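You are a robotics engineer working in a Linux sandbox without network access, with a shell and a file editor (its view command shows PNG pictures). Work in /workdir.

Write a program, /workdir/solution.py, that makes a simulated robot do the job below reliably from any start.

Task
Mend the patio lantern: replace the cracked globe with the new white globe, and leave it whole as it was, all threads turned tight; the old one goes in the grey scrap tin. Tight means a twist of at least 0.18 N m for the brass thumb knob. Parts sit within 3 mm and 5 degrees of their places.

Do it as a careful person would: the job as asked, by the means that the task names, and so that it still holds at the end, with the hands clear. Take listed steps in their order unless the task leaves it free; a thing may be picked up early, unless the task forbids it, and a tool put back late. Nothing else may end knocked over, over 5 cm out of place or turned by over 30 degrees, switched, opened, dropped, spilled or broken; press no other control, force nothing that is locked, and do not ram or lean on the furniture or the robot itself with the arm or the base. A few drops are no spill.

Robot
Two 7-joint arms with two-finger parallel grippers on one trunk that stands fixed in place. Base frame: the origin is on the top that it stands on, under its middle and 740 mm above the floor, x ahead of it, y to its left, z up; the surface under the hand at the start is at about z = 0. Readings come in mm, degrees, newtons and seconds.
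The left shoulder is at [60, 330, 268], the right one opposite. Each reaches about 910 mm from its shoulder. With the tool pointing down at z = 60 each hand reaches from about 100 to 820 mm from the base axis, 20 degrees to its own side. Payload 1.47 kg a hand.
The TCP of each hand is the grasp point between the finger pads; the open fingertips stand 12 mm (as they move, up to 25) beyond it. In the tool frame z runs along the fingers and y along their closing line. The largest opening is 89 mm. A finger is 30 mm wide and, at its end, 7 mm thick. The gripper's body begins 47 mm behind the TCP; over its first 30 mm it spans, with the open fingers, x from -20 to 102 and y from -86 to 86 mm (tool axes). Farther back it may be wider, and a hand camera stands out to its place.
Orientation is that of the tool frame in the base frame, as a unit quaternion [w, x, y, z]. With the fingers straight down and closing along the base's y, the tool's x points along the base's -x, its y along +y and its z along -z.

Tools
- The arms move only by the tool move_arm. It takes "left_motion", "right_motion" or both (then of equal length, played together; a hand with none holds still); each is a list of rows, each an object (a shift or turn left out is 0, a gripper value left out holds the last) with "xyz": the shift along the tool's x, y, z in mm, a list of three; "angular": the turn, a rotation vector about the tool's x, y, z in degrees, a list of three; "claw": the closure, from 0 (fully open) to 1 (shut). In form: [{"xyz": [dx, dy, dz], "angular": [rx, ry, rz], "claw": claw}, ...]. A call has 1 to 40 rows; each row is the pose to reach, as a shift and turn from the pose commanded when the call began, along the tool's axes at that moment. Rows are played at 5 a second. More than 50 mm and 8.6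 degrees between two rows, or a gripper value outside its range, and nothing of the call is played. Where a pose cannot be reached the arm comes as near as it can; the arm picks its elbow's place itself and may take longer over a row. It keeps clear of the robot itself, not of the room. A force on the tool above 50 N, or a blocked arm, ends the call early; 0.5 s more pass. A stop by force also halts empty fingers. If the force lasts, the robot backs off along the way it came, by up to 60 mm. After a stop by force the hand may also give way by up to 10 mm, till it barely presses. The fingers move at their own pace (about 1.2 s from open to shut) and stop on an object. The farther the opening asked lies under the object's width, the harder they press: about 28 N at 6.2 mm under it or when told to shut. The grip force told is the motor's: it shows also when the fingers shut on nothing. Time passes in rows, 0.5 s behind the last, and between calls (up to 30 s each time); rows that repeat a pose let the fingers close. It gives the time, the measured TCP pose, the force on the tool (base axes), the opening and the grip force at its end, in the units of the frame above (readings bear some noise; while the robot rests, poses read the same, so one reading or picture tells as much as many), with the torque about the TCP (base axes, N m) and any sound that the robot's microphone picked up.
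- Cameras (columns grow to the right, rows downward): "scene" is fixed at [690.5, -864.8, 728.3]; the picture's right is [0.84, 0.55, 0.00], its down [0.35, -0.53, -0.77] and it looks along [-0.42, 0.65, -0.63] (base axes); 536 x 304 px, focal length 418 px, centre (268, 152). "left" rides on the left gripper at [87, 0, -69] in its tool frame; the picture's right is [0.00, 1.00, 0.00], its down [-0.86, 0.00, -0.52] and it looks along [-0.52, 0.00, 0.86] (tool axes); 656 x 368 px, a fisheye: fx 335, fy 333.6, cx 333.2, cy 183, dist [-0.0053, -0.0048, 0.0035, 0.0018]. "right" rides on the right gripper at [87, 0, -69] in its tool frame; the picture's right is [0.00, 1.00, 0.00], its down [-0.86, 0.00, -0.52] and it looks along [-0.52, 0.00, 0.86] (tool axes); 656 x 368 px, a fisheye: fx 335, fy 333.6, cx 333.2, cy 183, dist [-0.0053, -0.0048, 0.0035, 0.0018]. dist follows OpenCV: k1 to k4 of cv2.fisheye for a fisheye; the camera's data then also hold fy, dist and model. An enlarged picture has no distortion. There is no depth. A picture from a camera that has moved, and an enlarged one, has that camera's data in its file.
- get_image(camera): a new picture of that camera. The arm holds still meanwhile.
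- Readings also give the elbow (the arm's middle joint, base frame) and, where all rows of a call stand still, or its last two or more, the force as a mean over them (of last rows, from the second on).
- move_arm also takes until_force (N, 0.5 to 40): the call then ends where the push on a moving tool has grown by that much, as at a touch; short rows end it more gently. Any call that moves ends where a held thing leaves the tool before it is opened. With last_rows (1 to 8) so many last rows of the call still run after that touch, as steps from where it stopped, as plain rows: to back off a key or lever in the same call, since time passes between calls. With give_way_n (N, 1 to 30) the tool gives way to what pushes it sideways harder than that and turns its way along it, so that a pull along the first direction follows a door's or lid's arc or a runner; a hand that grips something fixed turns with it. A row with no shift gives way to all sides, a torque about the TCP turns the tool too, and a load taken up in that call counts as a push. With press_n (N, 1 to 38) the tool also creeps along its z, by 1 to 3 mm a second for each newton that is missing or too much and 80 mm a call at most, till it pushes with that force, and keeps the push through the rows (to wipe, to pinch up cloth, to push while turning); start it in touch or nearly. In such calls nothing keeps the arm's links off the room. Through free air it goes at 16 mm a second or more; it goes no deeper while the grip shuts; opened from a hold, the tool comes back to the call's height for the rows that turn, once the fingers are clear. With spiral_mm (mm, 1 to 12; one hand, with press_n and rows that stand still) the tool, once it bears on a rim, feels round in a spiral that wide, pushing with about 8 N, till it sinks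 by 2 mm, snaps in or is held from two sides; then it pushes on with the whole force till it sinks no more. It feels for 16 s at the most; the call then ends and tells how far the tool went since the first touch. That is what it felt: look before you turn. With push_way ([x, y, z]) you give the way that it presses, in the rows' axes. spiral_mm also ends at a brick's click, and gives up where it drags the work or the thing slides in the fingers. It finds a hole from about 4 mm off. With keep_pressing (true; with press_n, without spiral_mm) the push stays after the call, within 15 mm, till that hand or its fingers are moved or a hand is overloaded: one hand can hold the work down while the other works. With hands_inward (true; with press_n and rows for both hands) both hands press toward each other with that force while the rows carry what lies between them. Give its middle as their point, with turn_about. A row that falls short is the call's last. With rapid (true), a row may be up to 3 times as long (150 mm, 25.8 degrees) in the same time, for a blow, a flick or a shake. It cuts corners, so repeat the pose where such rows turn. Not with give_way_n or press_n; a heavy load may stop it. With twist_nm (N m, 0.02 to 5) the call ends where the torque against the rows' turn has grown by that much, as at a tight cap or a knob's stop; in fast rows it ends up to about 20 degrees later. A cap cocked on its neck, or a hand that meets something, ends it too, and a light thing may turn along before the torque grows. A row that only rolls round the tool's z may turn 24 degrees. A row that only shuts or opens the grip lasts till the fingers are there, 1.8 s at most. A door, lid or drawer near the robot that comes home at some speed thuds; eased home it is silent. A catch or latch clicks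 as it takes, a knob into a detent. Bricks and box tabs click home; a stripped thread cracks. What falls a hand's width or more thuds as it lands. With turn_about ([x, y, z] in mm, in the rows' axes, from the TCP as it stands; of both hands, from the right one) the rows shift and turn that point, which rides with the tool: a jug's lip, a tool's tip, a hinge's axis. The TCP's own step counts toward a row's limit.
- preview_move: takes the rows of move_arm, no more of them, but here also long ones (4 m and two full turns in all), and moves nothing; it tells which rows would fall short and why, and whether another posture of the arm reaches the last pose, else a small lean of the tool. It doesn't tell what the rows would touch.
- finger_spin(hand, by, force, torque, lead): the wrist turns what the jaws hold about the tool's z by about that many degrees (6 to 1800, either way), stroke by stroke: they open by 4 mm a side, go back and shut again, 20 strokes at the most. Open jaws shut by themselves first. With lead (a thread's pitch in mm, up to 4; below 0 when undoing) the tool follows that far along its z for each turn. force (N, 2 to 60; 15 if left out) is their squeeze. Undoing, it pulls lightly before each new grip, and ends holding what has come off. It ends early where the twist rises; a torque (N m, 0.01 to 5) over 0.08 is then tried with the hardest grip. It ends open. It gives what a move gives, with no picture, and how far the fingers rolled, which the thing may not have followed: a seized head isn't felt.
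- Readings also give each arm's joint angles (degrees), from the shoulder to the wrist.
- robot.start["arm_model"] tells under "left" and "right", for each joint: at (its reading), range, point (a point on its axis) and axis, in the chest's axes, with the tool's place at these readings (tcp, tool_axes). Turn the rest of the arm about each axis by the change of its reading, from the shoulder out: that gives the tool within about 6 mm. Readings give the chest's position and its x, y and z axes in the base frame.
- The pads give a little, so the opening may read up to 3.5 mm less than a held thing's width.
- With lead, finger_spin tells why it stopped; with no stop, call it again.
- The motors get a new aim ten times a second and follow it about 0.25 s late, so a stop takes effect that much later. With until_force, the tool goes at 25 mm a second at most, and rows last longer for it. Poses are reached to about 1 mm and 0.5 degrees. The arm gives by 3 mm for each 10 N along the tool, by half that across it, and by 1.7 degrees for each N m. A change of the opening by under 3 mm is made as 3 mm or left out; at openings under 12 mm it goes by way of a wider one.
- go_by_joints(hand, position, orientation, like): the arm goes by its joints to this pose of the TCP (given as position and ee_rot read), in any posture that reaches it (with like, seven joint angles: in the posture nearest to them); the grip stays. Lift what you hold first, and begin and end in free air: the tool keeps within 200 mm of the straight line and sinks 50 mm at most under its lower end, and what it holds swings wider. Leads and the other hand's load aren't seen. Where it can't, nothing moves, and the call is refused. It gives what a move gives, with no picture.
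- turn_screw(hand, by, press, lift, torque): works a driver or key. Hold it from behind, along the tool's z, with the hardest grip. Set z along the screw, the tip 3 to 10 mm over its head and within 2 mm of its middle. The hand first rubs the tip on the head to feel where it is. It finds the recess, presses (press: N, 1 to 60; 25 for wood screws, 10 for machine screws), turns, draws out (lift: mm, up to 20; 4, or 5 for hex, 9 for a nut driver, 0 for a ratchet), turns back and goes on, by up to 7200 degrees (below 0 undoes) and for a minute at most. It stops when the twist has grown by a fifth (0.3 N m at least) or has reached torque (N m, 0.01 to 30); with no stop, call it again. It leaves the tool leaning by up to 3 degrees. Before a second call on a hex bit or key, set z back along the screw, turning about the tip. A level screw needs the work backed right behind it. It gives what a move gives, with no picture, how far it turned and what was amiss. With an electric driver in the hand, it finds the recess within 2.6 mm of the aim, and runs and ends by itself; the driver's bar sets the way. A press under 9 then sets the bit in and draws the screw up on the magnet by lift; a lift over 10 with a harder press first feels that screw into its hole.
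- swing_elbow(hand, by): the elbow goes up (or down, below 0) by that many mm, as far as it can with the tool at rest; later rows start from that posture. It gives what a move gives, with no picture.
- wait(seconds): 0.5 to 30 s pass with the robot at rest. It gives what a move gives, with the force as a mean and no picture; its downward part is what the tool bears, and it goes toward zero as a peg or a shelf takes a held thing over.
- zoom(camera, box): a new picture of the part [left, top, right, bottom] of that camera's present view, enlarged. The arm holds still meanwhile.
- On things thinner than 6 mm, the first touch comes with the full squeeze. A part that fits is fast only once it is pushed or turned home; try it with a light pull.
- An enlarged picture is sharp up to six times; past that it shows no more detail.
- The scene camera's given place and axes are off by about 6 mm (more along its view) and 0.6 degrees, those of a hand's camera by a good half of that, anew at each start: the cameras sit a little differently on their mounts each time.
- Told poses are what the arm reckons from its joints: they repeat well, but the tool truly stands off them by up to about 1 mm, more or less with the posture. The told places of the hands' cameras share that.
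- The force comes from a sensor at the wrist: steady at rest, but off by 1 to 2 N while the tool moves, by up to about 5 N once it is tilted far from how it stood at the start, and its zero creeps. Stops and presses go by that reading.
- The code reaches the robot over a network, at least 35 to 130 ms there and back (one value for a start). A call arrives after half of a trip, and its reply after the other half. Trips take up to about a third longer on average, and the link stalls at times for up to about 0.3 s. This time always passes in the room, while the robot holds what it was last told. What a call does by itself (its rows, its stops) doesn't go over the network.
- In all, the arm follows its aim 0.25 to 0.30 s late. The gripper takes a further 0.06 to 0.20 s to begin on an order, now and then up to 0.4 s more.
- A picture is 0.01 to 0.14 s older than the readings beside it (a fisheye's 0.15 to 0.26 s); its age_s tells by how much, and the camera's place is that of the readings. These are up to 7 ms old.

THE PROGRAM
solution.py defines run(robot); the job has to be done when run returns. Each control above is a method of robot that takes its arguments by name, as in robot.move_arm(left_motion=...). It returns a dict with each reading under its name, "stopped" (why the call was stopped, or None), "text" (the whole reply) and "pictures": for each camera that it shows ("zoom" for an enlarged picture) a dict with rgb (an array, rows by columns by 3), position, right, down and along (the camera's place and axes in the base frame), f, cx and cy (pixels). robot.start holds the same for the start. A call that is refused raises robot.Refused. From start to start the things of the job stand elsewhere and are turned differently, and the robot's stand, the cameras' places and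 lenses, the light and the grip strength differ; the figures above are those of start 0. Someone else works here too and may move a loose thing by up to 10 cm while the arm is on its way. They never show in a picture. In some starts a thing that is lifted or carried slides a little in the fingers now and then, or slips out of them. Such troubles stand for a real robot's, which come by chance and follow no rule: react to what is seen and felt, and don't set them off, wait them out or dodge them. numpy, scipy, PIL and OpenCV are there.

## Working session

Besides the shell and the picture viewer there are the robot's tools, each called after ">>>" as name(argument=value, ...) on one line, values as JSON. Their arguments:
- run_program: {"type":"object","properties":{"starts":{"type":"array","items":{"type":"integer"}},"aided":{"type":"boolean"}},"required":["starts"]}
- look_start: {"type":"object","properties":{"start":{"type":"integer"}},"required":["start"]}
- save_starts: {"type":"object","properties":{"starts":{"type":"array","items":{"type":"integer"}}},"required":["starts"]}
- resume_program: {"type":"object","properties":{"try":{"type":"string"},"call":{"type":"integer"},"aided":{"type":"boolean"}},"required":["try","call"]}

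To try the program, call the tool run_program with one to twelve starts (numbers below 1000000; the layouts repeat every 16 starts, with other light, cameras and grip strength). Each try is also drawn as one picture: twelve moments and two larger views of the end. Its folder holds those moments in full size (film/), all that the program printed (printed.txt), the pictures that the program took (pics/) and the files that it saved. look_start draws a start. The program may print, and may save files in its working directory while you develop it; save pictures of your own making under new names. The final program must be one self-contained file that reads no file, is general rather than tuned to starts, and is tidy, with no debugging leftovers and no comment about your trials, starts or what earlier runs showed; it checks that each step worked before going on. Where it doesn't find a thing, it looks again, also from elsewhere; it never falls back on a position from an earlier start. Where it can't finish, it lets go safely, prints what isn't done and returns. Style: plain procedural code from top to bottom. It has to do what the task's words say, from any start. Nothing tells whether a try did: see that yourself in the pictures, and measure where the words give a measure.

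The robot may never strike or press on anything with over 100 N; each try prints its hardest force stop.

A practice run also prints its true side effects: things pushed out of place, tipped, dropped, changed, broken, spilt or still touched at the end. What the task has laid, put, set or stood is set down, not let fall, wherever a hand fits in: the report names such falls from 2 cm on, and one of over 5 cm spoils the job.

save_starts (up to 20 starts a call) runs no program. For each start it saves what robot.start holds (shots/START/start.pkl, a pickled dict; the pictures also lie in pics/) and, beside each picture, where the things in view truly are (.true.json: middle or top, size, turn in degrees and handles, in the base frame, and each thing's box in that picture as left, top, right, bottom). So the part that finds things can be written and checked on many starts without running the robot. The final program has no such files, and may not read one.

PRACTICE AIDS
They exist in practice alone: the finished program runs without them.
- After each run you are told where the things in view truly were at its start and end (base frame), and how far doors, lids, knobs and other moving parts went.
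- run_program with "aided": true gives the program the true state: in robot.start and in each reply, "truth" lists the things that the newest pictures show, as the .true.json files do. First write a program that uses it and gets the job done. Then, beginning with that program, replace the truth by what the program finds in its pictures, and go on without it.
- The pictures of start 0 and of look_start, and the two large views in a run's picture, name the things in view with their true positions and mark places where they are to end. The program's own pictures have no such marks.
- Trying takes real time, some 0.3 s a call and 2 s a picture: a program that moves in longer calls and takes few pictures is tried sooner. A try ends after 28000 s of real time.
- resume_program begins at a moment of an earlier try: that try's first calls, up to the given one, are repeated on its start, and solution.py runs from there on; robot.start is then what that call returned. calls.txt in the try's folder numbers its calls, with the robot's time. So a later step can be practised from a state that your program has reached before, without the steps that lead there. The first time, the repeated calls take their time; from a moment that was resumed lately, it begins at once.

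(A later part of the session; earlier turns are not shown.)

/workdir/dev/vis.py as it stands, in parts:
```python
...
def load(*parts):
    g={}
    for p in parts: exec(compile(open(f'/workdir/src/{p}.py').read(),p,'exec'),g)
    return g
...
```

```bash
cd /workdir; for f in dev/wrap.py dev/trace.py dev/x_post.py dev/common.py dev/ed.py dev/p1.py dev/tq.py dev/el.py dev/sq.sh dev/build.sh; do echo "### $f"; cat $f; done; ls runs | tail -30; nproc
```

```text
### dev/wrap.py

# ---- dev harness
import sys, pickle, traceback
np.set_printoptions(precision=1, suppress=True, linewidth=200)
TRUTH = {}
class Wrap:
    def __init__(s, robot):
        s.r = robot; s.Refused = robot.Refused; s.start = robot.start; s.n = 0; s.k = 0; s.last = {}; s.log = []; s.see(robot.start)
    def see(s, r):
        t = r.get('truth')
        if t:
            for x in (t['things'] if isinstance(t, dict) else t): TRUTH[x['name']] = x
        s.last.update({a: b for a, b in r.items() if a not in ('pictures', 'truth')})
    def __getattr__(s, n):
        f = getattr(s.r, n)
        def g(**k):
            r = f(**k); s.k += 1
            s.see(r)
            if n != 'preview_move':
                s.log.append(dict(call=n, args=k, r={a: b for a, b in r.items() if a != 'pictures'}))
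                ex = [l[:170] for l in r['text'].split('\n') if not l.startswith(('left_', 'right_', 'chest', 't:', 'head', 'stops so far', 'picture')) and 'joints allow' not in l and 'as was asked' not in l and 'torque grew' not in l and n != 'swing_elbow']
                if ex and n not in ('zoom', 'get_image'): print('   !!', s.k, r.get('t'), ex)
            for cam, p in (r.get('pictures') or {}).items():
                h = k.get('camera'); z = dict(p); z['truth'] = dict(TRUTH); z['hand'] = h; z['call'] = s.k
                z['rgb'] = cv2.imencode('.png', p['rgb'])[1]
                z['now'] = {a: b for a, b in s.last.items() if a != 'text'}
                pickle.dump(z, open('v%03d_%s.pkl' % (s.n, cam), 'wb')); s.n += 1
            return r
        return g
_run = run
def run(robot):
    sys.stdout = open('log.txt', 'w', buffering=1)
    w = Wrap(robot)
    pickle.dump({a: b for a, b in robot.start.items()}, open('start.pkl', 'wb'))
    try: _run(w)
    except Exception as e: print('CRASH', repr(e), [(f.name, f.lineno) for f in traceback.extract_tb(e.__traceback__) if f.name != 'g'][-4:])
    finally: pickle.dump(w.log, open('calls.pkl', 'wb')); sys.stdout.flush()
### dev/trace.py

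# ---- dev tracing
TN={'base':'lantern base','new globe':'new white globe','old globe':'cracked globe','guard':'wire guard','hood':'lantern hood','knob':'brass thumb knob'}
def f1(v): return '['+' '.join('%.1f'%x for x in np.atleast_1d(v))+']'
def terr(name, body):
    t=TRUTH.get(TN[name])
    if not t: return ''
    h={'base':148,'globe':70,'guard':75,'hood':21,'knob':19}[body[0]]
    return '%s err%s tilt %.1f/%s'%(name,f1(body[1]+body[2]*h/2-t['centre']),np.degrees(np.arccos(np.clip(body[2][2],-1,1))),t.get('tilt'))
def hs(job,arm): return 'p%s F%s T%.2f w%.0f op%.1f'%(f1(reading(job,arm,'position')),f1(felt(job,arm)),twist(job,arm),wrist_of(arm),reading(job,arm,'opening'))
def kn():
    k,b=TRUTH.get('brass thumb knob'),TRUTH.get('lantern base')
    return ' knob%s y%s base%s y%s'%(f1(k['centre']),k['yaw'],f1(b['centre'][:2]),b['yaw']) if k and b else ''
def traced(name,show):
    f=globals().get(name)
    if f is None: return
    def g(*a,**k):
        job=a[0]
        try: r=f(*a,**k)
        except Exception as e:
            if not getattr(e,'_t',0): print('#%d t%.0f %s RAISED %r'%(job.robot.k,job.now['t'],name,e)); e._t=1
            raise
        s=show(r,*a,**k)
        if s is not None: print('#%d t%.0f %s %s'%(job.robot.k,job.now['t'],name,s))
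        return r
    globals()[name]=g
_search=search; LAST={}
def search(*a,**k):
    r=_search(*a,**k); LAST['s']=r; return r
traced('measure',lambda r,job,view,names,*a,**k:'%s s%.2f %s '%(r,LAST['s'][1],f1(LAST['s'][0][:2]))+' '.join(terr(n,job.parts[n]).split(' tilt')[0] for n in dict.fromkeys([names[0],names[-1]])))
traced('measure_grip',lambda r,job,arm,*a,**k:'share %.2f grip%s '%(r,f1(arm.grip[1]))+terr(arm.holds,held_body(job,arm)))
traced('calibrate',lambda r,job:'%s %s %s '%(job.worker.hand,f1(job.worker.mount[:3]),f1(np.degrees(job.worker.mount[3:])))+terr('base',job.parts['base']))
traced('settle',lambda r,job,arm,tcp,*a,**k:f1(reading(job,arm,'position')-tcp) if np.linalg.norm((reading(job,arm,'position')-tcp)*[1,1,.5])>.5 and k.get('tries',3)>1 else None)
traced('grasp',lambda r,job,arm,name:name+' '+hs(job,arm))
traced('bear',lambda r,job,arm,f:'%s '%f+hs(job,arm) if f else None)
traced('screw',lambda r,job,arm,d,*a,**k:'%s/%.0f %s r%.1f '%(r,d,a[1:],job.risen)+hs(job,arm)+kn())
traced('is_attached',lambda r,job,arm:str(r)+' '+hs(job,arm))
traced('lower',lambda r,job,arm,h:'%s %.1f/%.1f '%(arm.holds,r,h)+hs(job,arm))
traced('route',lambda r,job,arm,tcp,*a:'to%s n%d cost %.1f'%(f1(tcp),len(r[0]),r[1]) if r[1]>3 else None)
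for _n in ('survey','lay_aside','put_on','discard_globe','unscrew','screw_on','find_again'): traced(_n,lambda r,job,*a:' '.join(x for x in a if isinstance(x,str))+' DONE')
for _n in ('travel','lift','pick','stack','set_down','hover_over','take_knob'): traced(_n,lambda *a,**k:None)
traced('find_on_lantern',lambda r,job,arm,name:'%s %s z%.1f'%(name,r,job.parts[name][1][2]))
traced('tighten',lambda r,job,arm,w,t:'%s %.2f'%(r,t)+kn())
traced('find_tin',lambda r,job,*a:'%s s%.2f %s'%(r,LAST['s'][1],f1(job.tin[1])))
traced('find_part',lambda r,job,arm,name,*a:'%s %s %s'%(r,f1(job.parts[name][2]),terr(name,job.parts[name])))
### dev/x_post.py

EXTRA = False
_run0 = run
_ss = stop_safely
def stop_safely(job):
    arm = job.worker
    if job.risen is not None and is_seated(job, 'knob'):
        take_knob(job, arm, -60, deeper=-1.5); bear(job, arm, 12); out = []
        for k in range(16):
            roll(job, arm, -3, 1.5); out.append('%.2f/%d' % (-twist(job, arm), wrap(TRUTH['brass thumb knob']['yaw'] - TRUTH['lantern base']['yaw'])))
        print('LOOSEN extra', EXTRA, ' '.join(out)); bear(job, arm, 0); release(job, arm)
    _ss(job)
def run(robot):
    global EXTRA
    EXTRA = int(abs(robot.start['left_position'][0]) * 10) % 2 == 1
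    _run0(robot)
### dev/common.py
import sys,pickle,glob,os,time; sys.path.insert(0,'/workdir/dev')
for _p in sorted(glob.glob('/workdir/src/*.py')): exec(compile(open(_p).read(),_p,'exec'))
np.set_printoptions(precision=1,suppress=True,linewidth=200)
NAMES={'lantern base':'base','new white globe':'globe','cracked globe':'globe','wire guard':'guard','lantern hood':'hood','brass thumb knob':'knob'}
def load_view(f,mount=None):
    z=pickle.load(open(f,'rb')); z['rgb']=cv2.imdecode(z['rgb'],-1)
    job=SimpleNamespace(now=z['now']); h=z['hand']
    arm=SimpleNamespace(hand=h,mount=np.zeros(6) if mount is None else mount) if h in('left','right') else None
    v=view_from(job,z,arm); v.truth=z['truth']; v.now=z['now']; v.call=z['call']; return v
def views_of(d): return [load_view(f) for f in sorted(glob.glob(d+'/v*.pkl'))]
def job_of(d):
    s=pickle.load(open(d+'/start.pkl','rb'))
    return SimpleNamespace(robot=SimpleNamespace(start=s),now=dict(s),arms=[make_arm(h,s) for h in('left','right')])
def sdir(k): return glob.glob(f'/workdir/runs/01[34]_start{k}')[0]
def montage(ims,cols,name='/workdir/dev/m.png',size=None):
    size=size or ims[0].shape[1::-1]
    ims=[cv2.resize(i if i.ndim==3 else np.dstack([i]*3),size,interpolation=cv2.INTER_AREA) for i in ims]
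    while len(ims)%cols: ims.append(ims[0]*0)
    cv2.imwrite(name,np.vstack([np.hstack(ims[k:k+cols]) for k in range(0,len(ims),cols)])[:,:,::-1])
### dev/ed.py
def sub(f,a,b):
    f='/workdir/'+f; s=open(f).read(); assert a in s,(f,a); open(f,'w').write(s.replace(a,b))
def cut(f,a,b,new):
    f='/workdir/'+f; s=open(f).read(); i=s.index(a); j=s.index(b,i) if b else len(s); open(f,'w').write(s[:i]+new+s[j:])
### dev/p1.py
exec(open('/workdir/dev/common.py').read())
def mkjob(k):
    V=views_of(sdir(k)); job=job_of(sdir(k)); job.now.update(V[-1].now)
    assert not place_things(job,V[:6])
    for a in job.arms:
        a.aim,a.aim_rot=lookout_pose(a,*LOOKOUTS[-1]); job.now[a.hand+'_joint angles']=natural_joints(a,a.aim[None],a.aim_rot[None])[0][0]
    return job
def desc(g,*feet): return '%s %.1f t%.0f w%s'%(g[1].hand[0],g[0],tilt_of(g[2][0]),[int(round(wrap(yaw_of(r)-azimuth_of(g[1],f)))) for r,f in zip(g[2],feet)])
if __name__=='__main__':
  for k in map(int,sys.argv[1:] or range(16)):
    job=mkjob(k); t0=time.time(); w=choose_worker(job); L=job.parts['base'][1]
    out='%2d %s %s'%(k,w.hand[0],[tuple(round(x) for x in free_swing(job,a)) for a in job.arms])
    for n in ('knob','hood','guard'):
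        f=job.parts[n][1]; S=free_spots(job,n,f)
        c=[(best_grip(job,[w],n,f,s),s) for s in S[:8]]; g,s=min(c,key=lambda x:x[0][0]+np.linalg.norm((x[1]-f)[:2])/100)
        job.parts[n]=(n,s,UP); out+=' |%s d%.0f %s'%(n[0],np.linalg.norm((s-f)[:2]),desc(g,f,s))
    f=job.parts['old globe'][1]; T=job.tin[1]+UP*4
    out+=' |old '+desc(best_grip(job,[w],'old globe',f,T),f,T)+' or '+desc(best_grip(job,job.arms,'old globe',T),T)
    job.parts['old globe']=('globe',T,UP); G=job.parts['new globe'][1]
    out+=' |new '+desc(best_grip(job,[w],'new globe',G,f),G,f)+' or '+desc(best_grip(job,job.arms,'new globe',G),G)
    print(out.replace(', ',','),'%.1fs'%(time.time()-t0))
### dev/tq.py
import pickle,sys
d=sys.argv[1]; a,b=int(sys.argv[2]),int(sys.argv[3])
C=pickle.load(open(d+'/calls.pkl','rb'))
for k in range(a,b+1):
    c=C[k-1]; r=c['r']; t=r.get('truth'); t={x['name']:x for x in (t['things'] if isinstance(t,dict) else t)} if t else {}
    h='right' if 'right_motion' in c['args'] else 'left'
    if c['call']!='move_arm': continue
    print(k,r[h+'_position'],r[h+'_wrist_force'],r[h+'_wrist_torque'],r[h+'_opening'],r[h+'_joint angles'][6],[t.get(n,{}).get('yaw') for n in('brass thumb knob','lantern hood','wire guard','lantern base')])
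if len(sys.argv)>4: print(t['brass thumb knob'])
### dev/el.py
exec(open('/workdir/dev/common.py').read())
d=sys.argv[1]; h=sys.argv[2]; job=job_of(d); arm=[a for a in job.arms if a.hand==h][0]
C=pickle.load(open(d+'/calls.pkl','rb')); lastdev=0
for k,c in enumerate(C):
    r=c['r']
    if h+'_position' not in r: continue
    p,R=np.array(r[h+'_position']),from_quat(r[h+'_ee_rot']); j,m=natural_joints(arm,p[None],R[None]); e=forward(arm,j)[0][0,3]; dev=np.linalg.norm(e-r[h+'_elbow'])
    if abs(dev-lastdev)>float(sys.argv[3]) or k>len(C)-3: print(k+1,c['call'][:5],p.round(),'dev %.0f'%dev,np.round(r[h+'_joint angles']),j[0].round()); lastdev=dev
### dev/sq.sh
sed -E 's/ aim \[[^]]*\]//; s/  */ /g; s/\.0([], ])/\1/g' "$@" | cut -c1-${W:-190}
### dev/build.sh
#!/bin/sh
# usage: build.sh [extra files appended]
cd /workdir
cat src/*.py "$@" > solution.py
python3 -c "import ast;ast.parse(open('solution.py').read())" && wc -l solution.py
014_start11
014_start12
014_start13
014_start14
014_start15
014_start8
014_start9
015_start15
015_start2
016_start15
016_start2
017_start15
017_start2
018_start0
019_start0
019_start3
019_start7
020_start0
021_start1
021_start11
021_start12
021_start13
021_start14
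021_start15
021_start2
021_start4
021_start5
021_start6
021_start8
021_start9
2
```

```bash
cd /workdir; ls runs/021_start14 | head -20; grep -n 'tighten\|wrench\|LOOSEN\|screw\|is_attached' runs/021_start14/log.txt | tail -60 | cut -c1-220
```

```text
calls.pkl
calls.txt
film
film.png
log.txt
pics
printed.txt
solution.py
start.pkl
v000_left.pkl
v001_left.pkl
v002_left.pkl
v003_right.pkl
v004_right.pkl
v005_right.pkl
v006_zoom.pkl
v007_zoom.pkl
v008_zoom.pkl
v009_zoom.pkl
v010_zoom.pkl
7:#37 t56 screw False/-24 () r0.1 p[537.3 219.7 166.6] F[-2.6 3.4 26.3] T-0.11 w-111 op26.6 knob[536.0 217.0 151.0] y99.0 base[536.0 217.0] y82.0
9:#38 t59 screw False/-24 () r0.2 p[536.9 220.2 166.6] F[-7.4 4.6 28.7] T-0.08 w-87 op26.6 knob[536.0 217.0 151.0] y123.0 base[536.0 217.0] y82.0
14:#54 t79 screw False/-270 (0.14,) r1.1 p[537.2 216.3 171.2] F[-3.5 -2.2 7.1] T-0.03 w135 op26.6 knob[537.0 217.0 152.0] y33.0 base[537.0 217.0] y83.0
15:#56 t81 is_attached True p[536.7 216.4 171.3] F[0.5 -2.4 1.6] T0.00 w135 op26.6
19:#67 t98 screw False/-270 (0.14,) r2.0 p[536.7 216.6 171.5] F[-3.5 -0.3 8.1] T-0.03 w135 op26.6 knob[537.0 217.0 153.0] y-57.0 base[537.0 217.0] y83.0
20:#70 t102 is_attached True p[536.2 217.2 171.8] F[1.8 -2.2 3.1] T0.02 w135 op26.6
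24:#81 t120 screw False/-270 (0.14,) r3.0 p[536.8 216.6 172.5] F[-0.7 -2.5 6.7] T0.03 w135 op26.6 knob[537.0 217.0 154.0] y-147.0 base[537.0 217.0] y83.0
25:#84 t124 is_attached True p[536.7 216.9 172.7] F[-3.5 -1.0 2.0] T0.02 w135 op26.6
30:#96 t142 screw False/-270 (0.14,) r3.9 p[536.3 216.1 174.1] F[-1.6 -1.5 8.3] T-0.03 w135 op26.6 knob[536.0 216.0 155.0] y122.0 base[536.0 216.0] y84.0
31:#99 t146 is_attached True p[535.7 217.5 174.4] F[1.6 -2.8 1.6] T-0.01 w135 op26.6
36:#109 t162 screw False/-270 (0.14,) r4.9 p[535.6 217.3 175.3] F[-2.8 -1.2 6.1] T-0.03 w135 op26.6 knob[536.0 217.0 156.0] y33.0 base[536.0 217.0] y84.0
37:#112 t166 is_attached True p[534.6 216.8 175.3] F[-2.5 0.3 -0.3] T-0.01 w135 op26.6
41:#123 t183 screw False/-270 (0.14,) r5.8 p[534.7 216.4 175.8] F[-0.2 -0.8 6.6] T0.00 w135 op26.6 knob[535.0 216.0 156.0] y-58.0 base[535.0 216.0] y83.0
42:#125 t186 is_attached False p[534.6 216.6 183.3] F[0.1 0.2 -0.5] T0.00 w135 op26.6
43:#125 t186 unscrew  DONE
114:#266 t424 screw False/270 (0.1,) r5.1 p[533.2 216.3 174.1] F[-1.8 0.5 6.3] T0.03 w-135 op26.6 knob[533.0 216.0 156.0] y37.0 base[533.0 216.0] y83.0
115:#269 t428 is_attached True p[532.0 217.3 174.2] F[2.6 -1.7 2.7] T0.00 w-135 op26.6
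119:#282 t451 screw False/270 (0.1,) r4.1 p[532.8 216.4 173.8] F[-2.7 -0.6 6.6] T-0.03 w-135 op26.6 knob[534.0 216.0 155.0] y129.0 base[533.0 216.0] y83.0
120:#285 t454 is_attached True p[531.4 218.0 173.9] F[-1.6 3.4 2.8] T-0.03 w-135 op26.6
124:#296 t473 screw False/270 (0.1,) r3.2 p[531.2 218.0 173.2] F[-2.0 -1.7 5.7] T0.02 w-135 op26.3 knob[532.0 218.0 154.0] y-138.0 base[532.0 218.0] y84.0
125:#299 t477 is_attached True p[529.9 219.3 173.5] F[-2.6 2.7 1.3] T0.00 w-135 op26.3
130:#312 t497 screw False/270 (0.1,) r2.3 p[529.4 220.0 171.9] F[-0.8 -1.9 5.9] T0.02 w-135 op26.3 knob[530.0 220.0 153.0] y-47.0 base[530.0 220.0] y84.0
131:#315 t501 is_attached True p[529.8 220.9 172.8] F[-4.3 1.6 3.2] T0.01 w-135 op26.3
135:#329 t523 screw False/270 (0.1,) r1.3 p[527.2 221.8 170.4] F[-1.0 0.8 6.3] T0.02 w-135 op26.3 knob[528.0 221.0 152.0] y44.0 base[528.0 221.0] y85.0
136:#332 t527 is_attached True p[525.3 222.9 170.6] F[-1.0 3.9 2.4] T-0.03 w-135 op26.6
140:#344 t547 screw True/270 (0.1,) r0.5 p[524.9 223.7 170.1] F[-0.7 0.4 0.3] T-0.01 w-108 op26.6 knob[525.0 223.0 151.0] y166.0 base[525.0 223.0] y89.0
141:#346 t549 is_attached True p[525.1 223.5 170.2] F[-2.2 1.7 0.3] T-0.01 w-108 op26.6
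145:#361 t569 screw False/24 () r0.4 p[525.7 222.2 166.6] F[-3.5 -1.8 25.4] T0.44 w111 op26.3 knob[525.0 224.0 151.0] y165.0 base[525.0 224.0] y89.0
150:#383 t598 screw True/36 (0.24,) r0.3 p[524.6 225.2 169.2] F[-0.1 0.1 0.2] T-0.13 w111 op26.3 knob[525.0 223.0 151.0] y162.0 base[525.0 223.0] y87.0
151:#383 t598 tighten True 0.23 knob[525.0 223.0 151.0] y162.0 base[525.0 223.0] y87.0
152:#385 t600 screw_on  DONE
159:LOOSEN extra True 0.14/78 0.11/81 0.07/84 0.09/84 0.04/87 0.03/90 0.03/93 0.03/96 0.03/99 0.03/102 0.04/105 0.03/108 0.03/111 0.03/114 0.03/117 0.03/120
```

```bash
cd /workdir; sed -n 136,165p runs/021_start14/log.txt | cut -c1-220; python3 dev/tq.py runs/021_start14 340 400 | cut -c1-200; python3 - <<'E'
import pickle
C=pickle.load(open('/workdir/runs/021_start14/calls.pkl','rb'))
for k in (344,361,383): print(k,C[k-1]['r']['text'][:300].replace('\n',' | '), C[k-1]['r']['stopped'])
E
```

```text
#332 t527 is_attached True p[525.3 222.9 170.6] F[-1.0 3.9 2.4] T-0.03 w-135 op26.6
#336 t533 measure True s0.93 [-2.0 2.5] base err[0.9 1.0 0.0] knob err[0.4 1.4 0.4]
#339 t537 grasp knob p[525.3 224.1 171.7] F[-0.9 -0.4 0.1] T-0.02 w135 op26.6
#343 t541 bear 9 p[525.3 224.1 171.6] F[-2.0 0.0 7.8] T-0.01 w135 op26.6
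#344 t547 screw True/270 (0.1,) r0.5 p[524.9 223.7 170.1] F[-0.7 0.4 0.3] T-0.01 w-108 op26.6 knob[525.0 223.0 151.0] y166.0 base[525.0 223.0] y89.0
#346 t549 is_attached True p[525.1 223.5 170.2] F[-2.2 1.7 0.3] T-0.01 w-108 op26.6
#350 t554 measure True s0.93 [-0.5 1.0] base err[0.4 1.2 0.0] knob err[0.1 1.8 0.6]
#354 t560 grasp knob p[524.7 224.4 169.1] F[-1.0 -0.6 0.3] T0.00 w135 op26.6
#360 t566 bear 30 p[524.8 224.2 166.6] F[-6.5 1.1 26.6] T0.02 w135 op26.6
#361 t569 screw False/24 () r0.4 p[525.7 222.2 166.6] F[-3.5 -1.8 25.4] T0.44 w111 op26.3 knob[525.0 224.0 151.0] y165.0 base[525.0 224.0] y89.0
#362 t570 bear 30 p[525.7 222.1 166.6] F[-3.9 -1.1 27.1] T0.31 w111 op26.3
#372 t580 measure True s0.95 [-0.5 1.0] base err[0.3 2.2 0.0] knob err[-0.3 2.4 0.5]
#376 t586 grasp knob p[524.4 225.2 172.1] F[-0.7 -1.3 -0.1] T-0.02 w135 op26.6
#382 t592 bear 12 p[524.4 225.2 172.0] F[-3.6 0.9 12.4] T-0.01 w135 op26.6
#383 t598 screw True/36 (0.24,) r0.3 p[524.6 225.2 169.2] F[-0.1 0.1 0.2] T-0.13 w111 op26.3 knob[525.0 223.0 151.0] y162.0 base[525.0 223.0] y87.0
#383 t598 tighten True 0.23 knob[525.0 223.0 151.0] y162.0 base[525.0 223.0] y87.0
#385 t600 screw_on  DONE
#386 t600 measure True s0.93 [0.5 -2.5] base err[0.8 -0.1 0.0] knob err[0.8 -0.4 0.1]
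#386 t600 find_on_lantern knob True z141.6
done: the lantern is whole with its new globe, and the cracked one is in the tin
#389 t604 measure True s0.93 [-0.5 1.0] base err[0.4 0.5 0.0] knob err[0.4 0.3 0.1]
#391 t608 grasp knob p[525.2 223.6 171.4] F[-2.5 -0.6 0.5] T0.00 w-60 op26.6
#397 t614 bear 12 p[525.2 223.6 171.5] F[-2.3 0.0 11.4] T-0.02 w-60 op26.6
LOOSEN extra True 0.14/78 0.11/81 0.07/84 0.09/84 0.04/87 0.03/90 0.03/93 0.03/96 0.03/99 0.03/102 0.04/105 0.03/108 0.03/111 0.03/114 0.03/117 0.03/120
340 [525.3, 224.1, 171.7] [-3.1, 1.0, 6.1] [-0.08, 0.12, -0.03] 26.6 134.7 [45.0, 117.0, 92.0, 87.0]
341 [525.4, 224.1, 171.7] [-4.1, 1.2, 7.9] [-0.06, 0.17, -0.03] 26.6 134.7 [45.0, 117.0, 92.0, 87.0]
342 [525.3, 224.1, 171.6] [-1.0, 0.4, 6.4] [-0.1, 0.13, -0.03] 26.6 134.7 [45.0, 117.0, 92.0, 87.0]
343 [525.3, 224.1, 171.6] [-1.8, 0.6, 8.2] [-0.08, 0.16, -0.02] 26.6 134.7 [45.0, 117.0, 92.0, 87.0]
344 [524.9, 223.7, 170.1] [-0.5, 1.0, 0.7] [-0.07, 0.01, -0.02] 26.6 -107.1 [166.0, 119.0, 94.0, 89.0]
345 [524.5, 223.8, 170.2] [0.4, 0.6, -3.6] [-0.11, -0.05, -0.01] 26.6 -107.2 [166.0, 119.0, 94.0, 89.0]
346 [525.1, 223.5, 170.2] [-2.0, 2.3, 0.7] [-0.07, 0.16, -0.02] 26.6 -107.1 [166.0, 119.0, 94.0, 89.0]
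347 [525.4, 223.4, 170.4] [0.1, 0.7, 0.6] [-0.1, 0.01, 0.0] 49.6 -107.1 [166.0, 119.0, 94.0, 89.0]
348 [526.1, 223.1, 184.9] [-0.4, 0.8, 0.3] [-0.11, -0.06, -0.02] 49.6 -107.3 [166.0, 119.0, 94.0, 89.0]
349 [526.6, 223.5, 184.4] [0.0, 0.6, 0.7] [-0.09, 0.0, -0.01] 49.6 135.7 [166.0, 119.0, 94.0, 89.0]
351 [525.1, 224.1, 169.5] [-0.1, 0.8, 0.7] [-0.1, -0.02, -0.01] 49.6 135.5 [166.0, 119.0, 94.0, 89.0]
352 [525.5, 225.5, 168.7] [-0.1, 0.6, 0.5] [-0.08, -0.02, -0.01] 49.6 135.3 [166.0, 119.0, 94.0, 89.0]
353 [524.9, 224.5, 169.1] [-0.2, 0.7, 0.6] [-0.11, -0.05, -0.01] 49.6 134.9 [166.0, 119.0, 94.0, 89.0]
354 [524.7, 224.4, 169.1] [-1.2, 0.1, 0.9] [-0.09, -0.01, -0.01] 26.6 134.9 [166.0, 119.0, 94.0, 89.0]
355 [524.7, 224.4, 169.2] [-3.7, 1.0, 6.3] [-0.09, 0.09, -0.02] 26.6 134.9 [166.0, 119.0, 94.0, 89.0]
356 [525.2, 224.3, 169.2] [-6.6, 1.7, 13.3] [-0.07, 0.19, -0.01] 26.6 134.9 [166.0, 119.0, 94.0, 89.0]
357 [525.0, 224.4, 169.1] [-7.2, 1.7, 17.3] [-0.08, 0.16, -0.01] 26.6 134.9 [166.0, 119.0, 94.0, 89.0]
358 [524.8, 224.2, 166.7] [-4.7, 0.8, 18.9] [-0.12, 0.16, -0.01] 26.6 134.8 [166.0, 119.0, 94.0, 89.0]
359 [524.8, 224.2, 166.7] [-6.2, 2.7, 24.5] [-0.05, 0.24, -0.03] 26.6 134.9 [166.0, 119.0, 94.0, 89.0]
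360 [524.8, 224.2, 166.6] [-6.7, 1.8, 27.2] [-0.08, 0.25, 0.01] 26.6 134.9 [166.0, 119.0, 94.0, 89.0]
361 [525.7, 222.2, 166.6] [-3.7, -1.1, 26.0] [-0.18, 0.27, 0.43] 26.3 111.7 [165.0, 118.0, 94.0, 89.0]
362 [525.7, 222.1, 166.6] [-4.1, -0.4, 27.7] [-0.17, 0.35, 0.3] 26.3 111.5 [165.0, 118.0, 94.0, 89.0]
363 [525.6, 222.1, 166.6] [0.8, -0.6, 21.6] [-0.16, 0.24, 0.21] 26.3 111.4 [165.0, 118.0, 94.0, 89.0]
364 [525.4, 222.1, 166.6] [4.7, -1.5, 14.1] [-0.17, 0.11, 0.12] 26.3 111.3 [165.0, 118.0, 94.0, 88.0]
365 [525.2, 222.1, 166.7] [4.4, -1.3, 8.3] [-0.22, -0.12, 0.07] 26.3 111.2 [164.0, 118.0, 94.0, 88.0]
366 [524.8, 222.0, 166.7] [3.8, -1.4, 5.6] [-0.16, -0.15, 0.01] 26.3 111.2 [164.0, 118.0, 94.0, 88.0]
367 [524.6, 222.0, 166.7] [3.9, -1.2, 4.3] [-0.15, -0.19, -0.02] 26.3 111.2 [164.0, 117.0, 94.0, 88.0]
368 [525.1, 221.8, 166.6] [3.2, -1.1, 3.3] [-0.13, -0.18, -0.01] 26.3 111.2 [164.0, 117.0, 94.0, 88.0]
369 [525.3, 221.7, 166.4] [0.0, 0.7, 0.7] [-0.08, -0.01, 0.0] 49.2 111.2 [164.0, 117.0, 94.0, 88.0]
370 [525.4, 223.9, 184.8] [-0.2, 0.8, 0.5] [-0.1, -0.03, 0.0] 49.2 111.2 [164.0, 117.0, 94.0, 88.0]
371 [525.8, 224.0, 184.7] [-0.2, 0.6, 0.6] [-0.08, -0.03, 0.0] 49.2 135.3 [164.0, 117.0, 94.0, 88.0]
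373 [524.4, 224.7, 172.2] [0.1, 0.6, 0.7] [-0.07, 0.02, 0.0] 49.2 135.3 [164.0, 117.0, 94.0, 88.0]
374 [525.2, 225.6, 172.1] [0.0, 0.7, 0.6] [-0.09, -0.01, 0.0] 49.2 135.2 [164.0, 117.0, 94.0, 88.0]
375 [525.1, 225.6, 172.1] [0.1, 0.5, 0.7] [-0.07, 0.01, 0.0] 49.2 135.2 [164.0, 117.0, 94.0, 88.0]
376 [524.4, 225.2, 172.1] [-0.6, -0.8, 0.6] [-0.12, 0.04, -0.02] 26.6 135.0 [164.0, 117.0, 94.0, 88.0]
377 [524.5, 225.2, 172.1] [-3.2, 0.2, 6.0] [-0.15, 0.15, -0.05] 26.6 135.0 [164.0, 117.0, 94.0, 88.0]
378 [524.5, 225.2, 172.1] [-5.2, 0.8, 9.9] [-0.13, 0.21, -0.03] 26.6 135.0 [164.0, 117.0, 94.0, 88.0]
379 [524.4, 225.2, 172.0] [-3.2, 0.2, 10.0] [-0.13, 0.18, 0.0] 26.6 135.1 [164.0, 117.0, 94.0, 88.0]
380 [524.4, 225.2, 172.0] [-4.4, 0.4, 12.0] [-0.11, 0.18, 0.0] 26.6 135.1 [164.0, 117.0, 94.0, 88.0]
381 [524.4, 225.2, 172.0] [-2.7, 1.0, 11.1] [-0.13, 0.14, -0.01] 26.6 135.1 [164.0, 117.0, 94.0, 88.0]
382 [524.4, 225.2, 172.0] [-3.5, 1.4, 13.1] [-0.1, 0.15, -0.01] 26.6 135.2 [164.0, 117.0, 94.0, 88.0]
383 [524.6, 225.2, 169.2] [0.0, 0.6, 0.9] [-0.05, 0.0, -0.13] 26.3 111.2 [162.0, 116.0, 93.0, 87.0]
384 [524.6, 225.1, 169.2] [0.0, 0.5, 1.0] [-0.07, -0.01, 0.0] 50.3 111.7 [162.0, 116.0, 93.0, 87.0]
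385 [524.6, 225.6, 198.5] [0.0, 0.3, 0.5] [-0.04, 0.0, -0.01] 50.3 111.6 [162.0, 116.0, 93.0, 87.0]
387 [525.7, 222.7, 184.0] [0.0, 0.5, 0.6] [-0.07, 0.0, 0.0] 50.3 112.0 [162.0, 116.0, 93.0, 87.0]
388 [526.0, 223.2, 184.2] [0.0, 0.5, 0.6] [-0.08, -0.01, 0.0] 50.3 -59.0 [162.0, 116.0, 93.0, 87.0]
390 [525.6, 223.6, 171.4] [-0.1, 0.6, 0.7] [-0.08, -0.03, 0.0] 50.3 -58.6 [162.0, 116.0, 93.0, 87.0]
391 [525.2, 223.6, 171.4] [-2.6, 0.0, 1.2] [-0.06, 0.01, 0.0] 26.6 -58.6 [162.0, 116.0, 93.0, 87.0]
392 [525.2, 223.5, 171.4] [-4.2, 0.9, 6.3] [-0.07, 0.14, -0.01] 26.6 -58.6 [162.0, 116.0, 93.0, 87.0]
393 [525.1, 223.5, 171.4] [-4.6, 2.0, 9.2] [-0.04, 0.16, -0.03] 26.6 -58.6 [162.0, 116.0, 93.0, 87.0]
394 [525.1, 223.5, 171.3] [-4.1, 0.9, 10.0] [-0.07, 0.15, -0.04] 26.6 -58.6 [162.0, 116.0, 93.0, 87.0]
395 [525.2, 223.6, 171.5] [-3.0, 1.8, 11.0] [-0.07, 0.17, -0.05] 26.6 -58.6 [162.0, 116.0, 93.0, 87.0]
396 [525.3, 223.6, 171.5] [-2.9, 1.8, 10.9] [-0.07, 0.14, -0.03] 26.6 -58.6 [162.0, 116.0, 93.0, 87.0]
397 [525.2, 223.6, 171.5] [-2.4, 0.6, 12.1] [-0.09, 0.13, -0.02] 26.6 -58.7 [162.0, 116.0, 93.0, 87.0]
398 [525.2, 223.7, 171.4] [-2.0, 0.6, 12.0] [-0.01, 0.07, -0.14] 26.6 -56.4 [165.0, 116.0, 93.0, 87.0]
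399 [525.2, 223.7, 171.4] [-2.5, 0.8, 11.9] [-0.08, 0.0, -0.11] 26.6 -53.3 [168.0, 116.0, 93.0, 87.0]
400 [525.3, 223.7, 171.4] [-2.7, 0.8, 11.9] [-0.09, 0.0, -0.07] 26.6 -50.1 [171.0, 116.0, 93.0, 87.0]
344 t: 546.8 | left_position: [524.9, 223.7, 170.1] | left_ee_rot: [0.001, -0.492, 0.871, -0.001] | left_wrist_force: [-0.5, 1.0, 0.7] | left_wrist_torque: [-0.07, 0.01, -0.02] | left_opening: 26.6 | left_grasp_force: 27.7 | left_joint angles: [0.3, 5.0, 12.8, 121.1, -1.4, 53.7, -107.1] | left_elbow: [137.1, 318.0, 555 stopped in row 23 (left hand): the torque grew by the amount asked; the commanded pose is now the measured one
361 t: 569.0 | left_position: [525.7, 222.2, 166.6] | left_ee_rot: [0.009, 0.651, 0.759, 0.001] | left_wrist_force: [-3.7, -1.1, 26.0] | left_wrist_torque: [-0.18, 0.27, 0.43] | left_opening: 26.3 | left_grasp_force: 27.8 | left_joint angles: [7.6, 5.0, 5.4, 121.9, -0.1, 52.2, 111.7] | left_elbow: [136.1, 315.0, 554.9] None
383 t: 598.0 | left_position: [524.6, 225.2, 169.2] | left_ee_rot: [0.002, 0.655, 0.756, 0.001] | left_wrist_force: [0.0, 0.6, 0.9] | left_wrist_torque: [-0.05, 0.0, -0.13] | left_opening: 26.3 | left_grasp_force: 27.8 | left_joint angles: [7.5, 4.9, 5.3, 121.4, -0.5, 53.5, 111.2] | left_elbow: [135.9, 314.9, 556.1] | ri stopped in row 17 (left hand): the torque grew by the amount asked; the commanded pose is now the measured one
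```

```bash
cd /workdir; for d in runs/02[01]_* runs/019*; do echo $d; grep 'LOOSEN\| tighten\|screw True\|screw False/24 ' $d/log.txt | sed -E 's/p\[[^]]*\] //; s/knob\[[^]]*\]/k/; s/base\[[^]]*\]/b/' | cut -c1-200; done; cat dev/x_tight.py; python3 dev/tq.py runs/021_start14 383 383 x
```

```text
runs/020_start0
runs/021_start1
#351 t547 screw True/270 (0.1,) r0.5 F[-1.6 0.2 0.3] T-0.03 w-103 op26.8 k y-18.0 b y-79.0
#367 t568 screw True/36 (0.24999999999999997,) r0.5 F[0.3 -0.6 0.0] T-0.12 w129 op26.8 k y-18.0 b y-79.0
#367 t568 tighten True 0.23 k y-18.0 b y-79.0
LOOSEN extra False 0.19/61 0.18/64 0.10/67 0.08/70 0.04/73 0.02/76 0.03/79 0.02/82 0.03/85 0.03/88 0.03/91 0.03/94 0.03/97 0.03/100 0.04/103 0.03/106
runs/021_start11
stopped: the fingers missed the knob. Not done: tighten the knob
runs/021_start12
#322 t512 screw True/269 (0.1,) r0.5 F[-0.5 -0.5 -0.4] T-0.04 w-106 op26.9 k y-93.0 b y-146.0
#338 t534 screw False/24 () r0.4 F[-1.8 -1.4 26.7] T0.25 w111 op26.9 k y-114.0 b y-146.0
#355 t552 screw True/36 (0.18999999999999997,) r0.4 F[-1.4 -0.5 0.3] T-0.10 w134 op26.9 k y-114.0 b y-146.0
#355 t552 tighten True 0.23 k y-114.0 b y-146.0
LOOSEN extra True 0.27/33 0.20/33 0.20/33 0.16/33 0.12/33 0.10/33 0.18/33 0.17/33 0.18/33 0.26/33 0.26/34 0.29/34 0.30/34 0.33/34 0.23/34 0.16/34
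runs/021_start13
stopped: the hood is not where it was. Not done: put on the hood; tighten the knob
runs/021_start14
#344 t547 screw True/270 (0.1,) r0.5 F[-0.7 0.4 0.3] T-0.01 w-108 op26.6 k y166.0 b y89.0
#361 t569 screw False/24 () r0.4 F[-3.5 -1.8 25.4] T0.44 w111 op26.3 k y165.0 b y89.0
#383 t598 screw True/36 (0.24,) r0.3 F[-0.1 0.1 0.2] T-0.13 w111 op26.3 k y162.0 b y87.0
#383 t598 tighten True 0.23 k y162.0 b y87.0
LOOSEN extra True 0.14/78 0.11/81 0.07/84 0.09/84 0.04/87 0.03/90 0.03/93 0.03/96 0.03/99 0.03/102 0.04/105 0.03/108 0.03/111 0.03/114 0.03/117 0.03/120
runs/021_start15
stopped: the knob is not where it was. Not done: tighten the knob
runs/021_start2
#331 t526 screw True/270 (0.1,) r0.5 F[-0.9 -0.5 -0.2] T-0.05 w-97 op26.8 k y154.0 b y83.0
#345 t542 screw True/36 (0.22999999999999998,) r0.5 F[-0.5 0.3 0.5] T-0.09 w134 op26.5 k y155.0 b y83.0
#345 t542 tighten True 0.23 k y155.0 b y83.0
LOOSEN extra False 0.12/72 0.12/72 0.09/72 0.15/72 0.22/72 0.22/73 0.18/76 0.09/79 0.05/82 0.05/85 0.03/88 0.03/91 0.03/94 0.03/97 0.03/100 0.02/103
runs/021_start4
#331 t508 screw True/270 (0.1,) r0.5 F[0.2 0.4 0.1] T-0.03 w-99 op26.9 k y-20.0 b y-101.0
#344 t530 screw True/36 (0.26,) r0.4 F[-0.5 -0.4 0.2] T-0.12 w108 op26.9 k y-28.0 b y-101.0
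#344 t530 tighten True 0.23 k y-28.0 b y-101.0
LOOSEN extra False 0.18/74 0.09/77 0.10/80 0.06/83 0.03/86 -0.00/89 0.04/92 0.02/96 0.02/99 -0.00/102 0.03/105 0.03/108 0.03/111 0.03/114 0.02/117 0.03/120
runs/021_start5
#325 t499 screw True/270 (0.1,) r0.5 F[-0.9 -1.0 0.0] T-0.08 w-99 op26.9 k y-116.0 b y-175.0
#340 t517 screw True/36 (0.21999999999999997,) r0.5 F[-0.4 0.5 0.3] T-0.09 w134 op26.9 k y-115.0 b y-174.0
#340 t517 tighten True 0.23 k y-115.0 b y-174.0
LOOSEN extra False 0.09/59 0.15/59 0.22/60 0.18/63 0.11/65 0.08/69 0.06/72 0.03/75 -0.01/78 0.02/81 0.02/84 0.02/87 0.03/90 0.03/93 0.02/96 0.03/99
runs/021_start6
#353 t535 screw True/270 (0.1,) r0.5 F[-1.1 0.0 -0.1] T-0.03 w-97 op26.7 k y132.0 b y72.0
#368 t554 screw False/24 () r0.4 F[-6.5 -5.8 27.1] T0.29 w111 op26.7 k y124.0 b y71.0
#389 t578 screw True/36 (0.26,) r0.4 F[-1.0 -0.1 0.6] T0.03 w124 op26.7 k y123.0 b y71.0
#389 t578 tighten True 0.23 k y123.0 b y71.0
LOOSEN extra True 0.38/53 0.23/53 0.19/53 0.18/53 0.23/54 0.26/54 0.25/54 0.20/54 0.19/54 0.17/54 0.16/54 0.10/54 0.12/54 0.16/55 0.17/55 0.11/55
runs/021_start8
stopped: the fingers missed the guard. Not done: put on the guard; put on the hood; tighten the knob
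runs/021_start9
#333 t523 screw True/270 (0.1,) r0.5 F[-0.9 -0.2 0.4] T-0.08 w-105 op26.4 k y13.0 b y-58.0
#349 t544 screw False/24 () r0.4 F[-3.8 -2.6 25.1] T0.37 w111 op26.4 k y-2.0 b y-58.0
#367 t563 screw True/36 (0.21999999999999997,) r0.4 F[-1.2 0.8 0.6] T-0.13 w134 op26.8 k y-2.0 b y-57.0
#367 t563 tighten True 0.23 k y-2.0 b y-57.0
LOOSEN extra True 0.23/56 0.24/56 0.19/56 0.21/56 0.20/56 0.15/56 0.14/56 0.11/56 0.15/56 0.17/57 0.30/57 0.24/57 0.34/56 0.34/57 0.32/57 0.33/57
runs/019_start0
runs/019_start3
runs/019_start7

def mkjob(robot, d):
    s = pickle.load(open(d + '/start.pkl', 'rb'))
    job = SimpleNamespace(robot=robot, now={**s, **robot.start}, arms=[make_arm(h, s) for h in ("left", "right")])
    for a in job.arms: a.aim, a.aim_rot = pose_of(job, a)
    return job
def st(job, arm, tag=''):
    T = TRUTH; print(tag, f1(reading(job, arm, 'position')), f1(felt(job, arm)), 'T%.2f' % twist(job, arm), reading(job, arm, 'opening'), reading(job, arm, 'grasp_force'), [int(T[n]['yaw']) for n in ('brass thumb knob', 'lantern hood', 'lantern base')])
def run(robot):
    job = SimpleNamespace(robot=robot, now=dict(robot.start))
    arm = SimpleNamespace(hand='right', points=np.array([[60, -330, 268.]] * 2), zero=np.zeros(3)); arm.aim, arm.aim_rot = pose_of(job, arm)
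    c = np.array([409.3, -462.0, 171.5])
    def regrip(w, z=171.5):
        set_fingers(job, arm, 50); move(job, arm, c + 8 * UP); roll(job, arm, wrist_of(arm) - w)
        settle(job, arm, np.append(c[:2], z), tool_down(azimuth_of(arm, c) + w)); set_fingers(job, arm, 0); st(job, arm, 'grip')
    regrip(120); bear(job, arm, 11); st(job, arm, 'bear')
    for k in range(16):
        roll(job, arm, 4, 2); st(job, arm, str(4 * k + 4))
    bear(job, arm, 0); regrip(50); bear(job, arm, 11); st(job, arm, 'bear')
    for k in range(18):
        roll(job, arm, -4, 2); st(job, arm, str(-4 * k - 4))
383 [524.6, 225.2, 169.2] [0.0, 0.6, 0.9] [-0.05, 0.0, -0.13] 26.3 111.2 [162.0, 116.0, 93.0, 87.0]
{'name': 'brass thumb knob', 'centre': [525.0, 223.0, 151.0], 'size': [27.0, 27.0, 19.0], 'yaw': 162.0, 'tilt': 0, 'foot_top_z': [142.0, 161.0]}
```

```bash
cd /workdir; cat runs/021_start14/printed.txt | tail; cat runs/020_start0/log.txt | cut -c1-260 | tail -40
```

```text
grip [409.6 -461.9 171.2] [1.6 0.3 -0.1] T0.03 26.9 27.7 [-95, -128, -175]
bear [409.6 -461.9 171.1] [0.2 -1.0 9.0] T0.04 26.9 27.8 [-95, -128, -175]
4 [409.5 -461.9 171.1] [0.5 -1.1 8.7] T0.19 26.9 27.9 [-99, -128, -175]
8 [409.5 -461.7 170.8] [0.6 -0.7 8.3] T0.25 26.9 28.0 [-100, -128, -175]
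12 [409.5 -461.7 170.3] [-0.2 -1.0 9.5] T0.17 26.9 27.6 [-101, -128, -175]
16 [409.6 -461.6 170.0] [0.8 0.8 6.7] T0.27 26.9 27.5 [-101, -129, -175]
20 [409.7 -461.7 169.6] [2.6 1.3 6.0] T0.18 26.9 28.7 [-102, -129, -175]
24 [409.8 -461.6 169.2] [1.9 -0.8 5.9] T0.18 26.9 27.8 [-102, -129, -175]
28 [409.5 -462.0 169.0] [3.2 -1.5 3.8] T0.10 26.9 27.8 [-103, -130, -176]
32 [409.1 -462.1 168.9] [3.0 -2.0 3.4] T0.11 26.9 27.8 [-104, -131, -177]
36 [408.9 -462.1 169.0] [0.2 -0.2 5.0] T0.14 26.5 28.0 [-105, -132, -178]
40 [409.2 -462.0 168.7] [0.2 -0.1 5.5] T0.15 26.9 27.9 [-105, -132, -178]
44 [409.2 -461.9 168.5] [1.0 0.5 4.8] T0.09 26.9 27.7 [-106, -133, -179]
48 [409.1 -462.0 168.4] [1.7 0.0 4.6] T0.23 26.9 27.7 [-106, -133, -179]
52 [408.1 -462.4 168.5] [0.6 -1.0 3.4] T0.24 26.5 28.0 [-109, -136, 179]
56 [408.1 -462.0 168.4] [0.2 -1.0 3.5] T0.26 26.5 28.2 [-111, -138, 177]
60 [408.1 -461.6 168.0] [-0.5 0.1 4.0] T0.30 26.5 27.7 [-113, -139, 175]
64 [408.1 -461.7 167.8] [0.6 -1.6 3.6] T0.21 26.5 27.7 [-114, -141, 174]
grip [409.1 -461.3 171.9] [-1.0 1.6 -0.1] T0.01 26.9 27.9 [-115, -141, 174]
bear [409.1 -461.3 171.9] [-1.7 0.2 9.9] T0.08 26.9 27.2 [-115, -141, 174]
-4 [409.2 -461.1 171.4] [-1.5 0.5 9.2] T-0.07 26.9 27.9 [-115, -141, 174]
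-8 [409.0 -460.8 171.1] [-0.7 0.6 7.0] T-0.13 26.5 27.6 [-115, -141, 174]
-12 [408.9 -461.0 170.9] [-2.4 2.2 8.8] T-0.16 26.5 27.7 [-114, -141, 174]
-16 [408.5 -460.9 170.8] [-2.3 2.1 8.7] T-0.23 26.5 27.7 [-110, -140, 174]
-20 [408.2 -461.3 170.7] [-1.2 -0.2 7.6] T-0.13 26.5 28.4 [-106, -139, 175]
-24 [408.1 -461.2 170.6] [-2.4 2.2 8.4] T-0.08 26.5 27.7 [-102, -139, 175]
-28 [407.8 -461.4 170.6] [-2.5 1.7 8.6] T-0.07 26.9 27.9 [-99, -139, 175]
-32 [407.7 -461.6 170.4] [-3.0 -1.2 6.9] T-0.03 26.9 27.5 [-97, -138, 176]
-36 [407.6 -461.5 170.6] [-3.5 0.7 7.3] T-0.03 26.9 27.1 [-93, -138, 176]
-40 [407.5 -461.4 170.6] [-3.4 0.8 7.6] T-0.04 26.9 27.8 [-89, -138, 176]
-44 [407.3 -461.4 170.6] [-3.8 0.1 7.6] T-0.03 26.9 28.3 [-85, -138, 176]
-48 [407.3 -461.3 170.7] [-3.7 0.5 7.5] T-0.04 26.9 27.9 [-81, -138, 176]
-52 [407.1 -461.4 170.7] [-5.1 1.5 10.1] T-0.04 26.9 28.2 [-77, -138, 176]
-56 [407.1 -461.4 170.8] [-5.2 0.7 10.3] T-0.03 26.9 28.1 [-73, -137, 176]
-60 [407.2 -461.5 170.8] [-5.4 0.5 9.9] T-0.03 26.9 27.6 [-69, -137, 176]
-64 [407.3 -461.6 170.9] [-5.4 0.4 10.0] T-0.01 26.9 27.8 [-65, -137, 176]
-68 [407.4 -461.8 171.0] [-6.2 -0.1 10.9] T-0.05 26.9 27.0 [-61, -137, 177]
-72 [407.8 -461.9 171.1] [-5.1 -0.7 10.8] T-0.04 26.9 28.2 [-57, -137, 177]
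```

```bash
cd /workdir; for d in runs/019* runs/021_*; do echo $d; grep '!!\|find_part\|slid' $d/log.txt | sed -E 's/the commanded pose is now the measured one//' | grep -v 'push on the tool\|touch' | cut -c1-150 | head -14; done
```

```text
runs/019_start0
#215 t337 find_part True [-0.0 -0.0 1.0] guard err[-0.5 -0.1 -0.4] tilt 0.1/0
   !! 256 403.9 ['right hand out of reach, approached as far as the arm can: row 1']
   !! 355 549.9 ['stopped in row 25 (right hand): the torque grew by the amount asked; ']
runs/019_start3
   !! 158 220.6 ['left hand out of reach, approached as far as the arm can: row 1']
   !! 227 335.3 ['left hand out of reach, approached as far as the arm can: row 1']
   !! 371 551.9 ['stopped in row 26 (left hand): the torque grew by the amount asked; ']
   !! 403 593.5 ['left hand out of reach, approached as far as the arm can: row 1']
runs/019_start7
   !! 17 30.6 ['left hand out of reach, approached as far as the arm can: row 1']
   !! 374 565.1 ['stopped in row 27 (left hand): the torque grew by the amount asked; ']
   !! 409 611.0 ['left hand out of reach, approached as far as the arm can: row 1']
runs/021_start1
   !! 234 355.6 ['stopped in row 5 (right hand): the held thing left the tool; ']
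#242 t374 find_part True [0.0 0.0 1.0] hood err[-0.2 1.2 -0.1] tilt 0.1/0
runs/021_start11
   !! 126 192.7 ['stopped in row 26 (right hand): the held thing left the tool; ']
#136 t212 find_part True [-0.0 0.0 1.0] knob err[0.1 -0.6 -0.4] tilt 0.0/0
#243 t394 stack RAISED Mishap('the knob has slid in the fingers', 'grip')
trying again: the knob has slid in the fingers
#261 t427 stack RAISED Mishap('the knob has slid in the fingers', 'grip')
trying again: the knob has slid in the fingers
   !! 263 435.1 ['stopped in row 27 (right hand): the held thing left the tool; ']
#271 t454 find_part True [0.0 -0.0 -1.0] knob err[-0.0 -0.7 -0.5] tilt 180.0/180
#284 t481 find_part True [-0.0 -0.0 -1.0] knob err[-0.2 -0.4 -0.5] tilt 180.0/180
#298 t512 find_part True [-0.0 -0.0 -1.0] knob err[0.2 -0.5 -0.5] tilt 180.0/180
#311 t540 find_part True [0.0 -0.0 -1.0] knob err[0.0 -0.8 -0.5] tilt 180.0/180
#325 t571 find_part True [-0.0 -0.0 -1.0] knob err[-0.3 -0.3 -0.5] tilt 180.0/180
#339 t597 find_part True [0.0 -0.0 1.0] knob err[-0.5 -3.1 -0.5] tilt 0.0/180
#350 t627 find_part True [0.0 -0.0 -1.0] knob err[-0.1 -0.4 -0.5] tilt 180.0/180
runs/021_start12
runs/021_start13
   !! 230 355.9 ['stopped in row 5 (right hand): the held thing left the tool; ']
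#239 t381 find_part True [0.0 -0.0 1.0] hood err[0.2 -0.6 -0.1] tilt 0.1/0
   !! 246 392.5 ['heard: thud', 'stopped in row 9 (right hand): the held thing left the tool; ']
#260 t414 find_part True [0.0 0.0 1.0] hood err[-0.1 -2.2 -10.5] tilt 0.0/15
#273 t441 find_part True [0.0 -0.0 1.0] hood err[-1.0 -2.3 -10.5] tilt 0.0/15
#285 t469 find_part True [-0.0 -0.0 1.0] hood err[-0.8 -2.1 -10.5] tilt 0.0/15
#297 t494 find_part True [-0.0 -0.0 1.0] hood err[-0.8 -1.9 -10.5] tilt 0.0/15
#309 t518 find_part True [-0.0 -0.0 1.0] hood err[-0.7 -2.0 -10.5] tilt 0.0/15
#321 t544 find_part True [0.0 0.0 1.0] hood err[-0.9 -2.1 -10.5] tilt 0.0/15
#333 t568 find_part True [0.0 0.0 1.0] hood err[-1.2 -1.8 -10.5] tilt 0.0/15
#346 t598 find_part True [0.0 0.0 1.0] hood err[-1.0 -2.1 -10.5] tilt 0.0/15
runs/021_start14
#240 t377 stack RAISED Mishap('the knob has slid in the fingers', 'grip')
trying again: the knob has slid in the fingers
runs/021_start15
   !! 16 28.4 ['right hand out of reach, approached as far as the arm can: row 20 (row 20: the arm is stretched; short by 5.0 mm and 1.0 degrees)']
   !! 284 425.9 ['stopped in row 6 (right hand): the held thing left the tool; ']
#292 t444 find_part True [-0.8 0.5 0.1] knob err[0.5 -1.5 1.1] tilt 86.3/85
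#306 t476 find_part True [-1.0 -0.2 0.1] knob err[1.4 -1.3 1.2] tilt 86.0/85
#320 t506 find_part True [-1.0 0.2 0.1] knob err[0.9 -1.9 1.0] tilt 87.1/87
#333 t535 find_part True [-1.0 -0.2 0.0] knob err[1.5 -0.8 0.9] tilt 87.5/85
#347 t568 find_part True [-1.0 -0.2 0.1] knob err[1.5 -0.7 1.0] tilt 86.7/85
#361 t603 find_part True [-1.0 -0.1 0.0] knob err[1.9 -1.1 0.8] tilt 88.0/85
#375 t636 find_part True [-0.0 0.0 1.0] knob err[4.8 1.3 -3.5] tilt 0.0/85
#385 t663 find_part True [-0.0 -0.0 1.0] knob err[3.2 -1.7 -3.5] tilt 0.0/85
#395 t690 find_part True [-0.0 -0.0 -1.0] knob err[4.7 1.6 -3.5] tilt 180.0/85
   !! 404 706.7 ['right hand out of reach, approached as far as the arm can: row 2 (row 2: joint 4 at its end (1 is at the shoulder); short by 29.0 mm
runs/021_start2
   !! 147 221.4 ['stopped in row 8 (left hand): the held thing left the tool; ']
#157 t245 find_part True [-0.0 -0.0 1.0] hood err[0.5 -0.4 -0.3] tilt 0.1/0
runs/021_start4
runs/021_start5
runs/021_start6
runs/021_start8
   !! 156 248.4 ['stopped in row 25 (right hand): the held thing left the tool; ']
#165 t286 find_part True [0.9 0.5 0.0] guard err[1.3 -0.2 1.0] tilt 88.4/90
#217 t392 find_part True [0.8 0.5 0.0] guard err[0.4 0.1 0.2] tilt 89.9/90
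#231 t439 find_part True [0.9 0.5 0.0] guard err[0.9 0.1 0.8] tilt 88.7/90
#244 t480 find_part True [0.9 0.5 0.0] guard err[0.9 -0.8 0.1] tilt 89.9/90
#258 t527 find_part True [0.9 0.5 0.0] guard err[1.0 -0.2 0.9] tilt 88.7/90
#273 t572 find_part True [0.9 0.5 0.0] guard err[2.5 -2.5 0.5] tilt 89.1/90
#287 t614 find_part True [0.9 0.5 0.0] guard err[-0.0 0.8 0.1] tilt 89.9/90
#300 t656 find_part True [0.9 0.5 -0.0] guard err[1.5 -1.5 -0.2] tilt 90.2/90
#313 t693 find_part True [0.9 0.5 -0.0] guard err[0.4 0.6 -0.1] tilt 90.3/90
#327 t736 find_part True [0.9 0.5 -0.0] guard err[0.9 -0.1 -0.0] tilt 90.1/90
runs/021_start9
```

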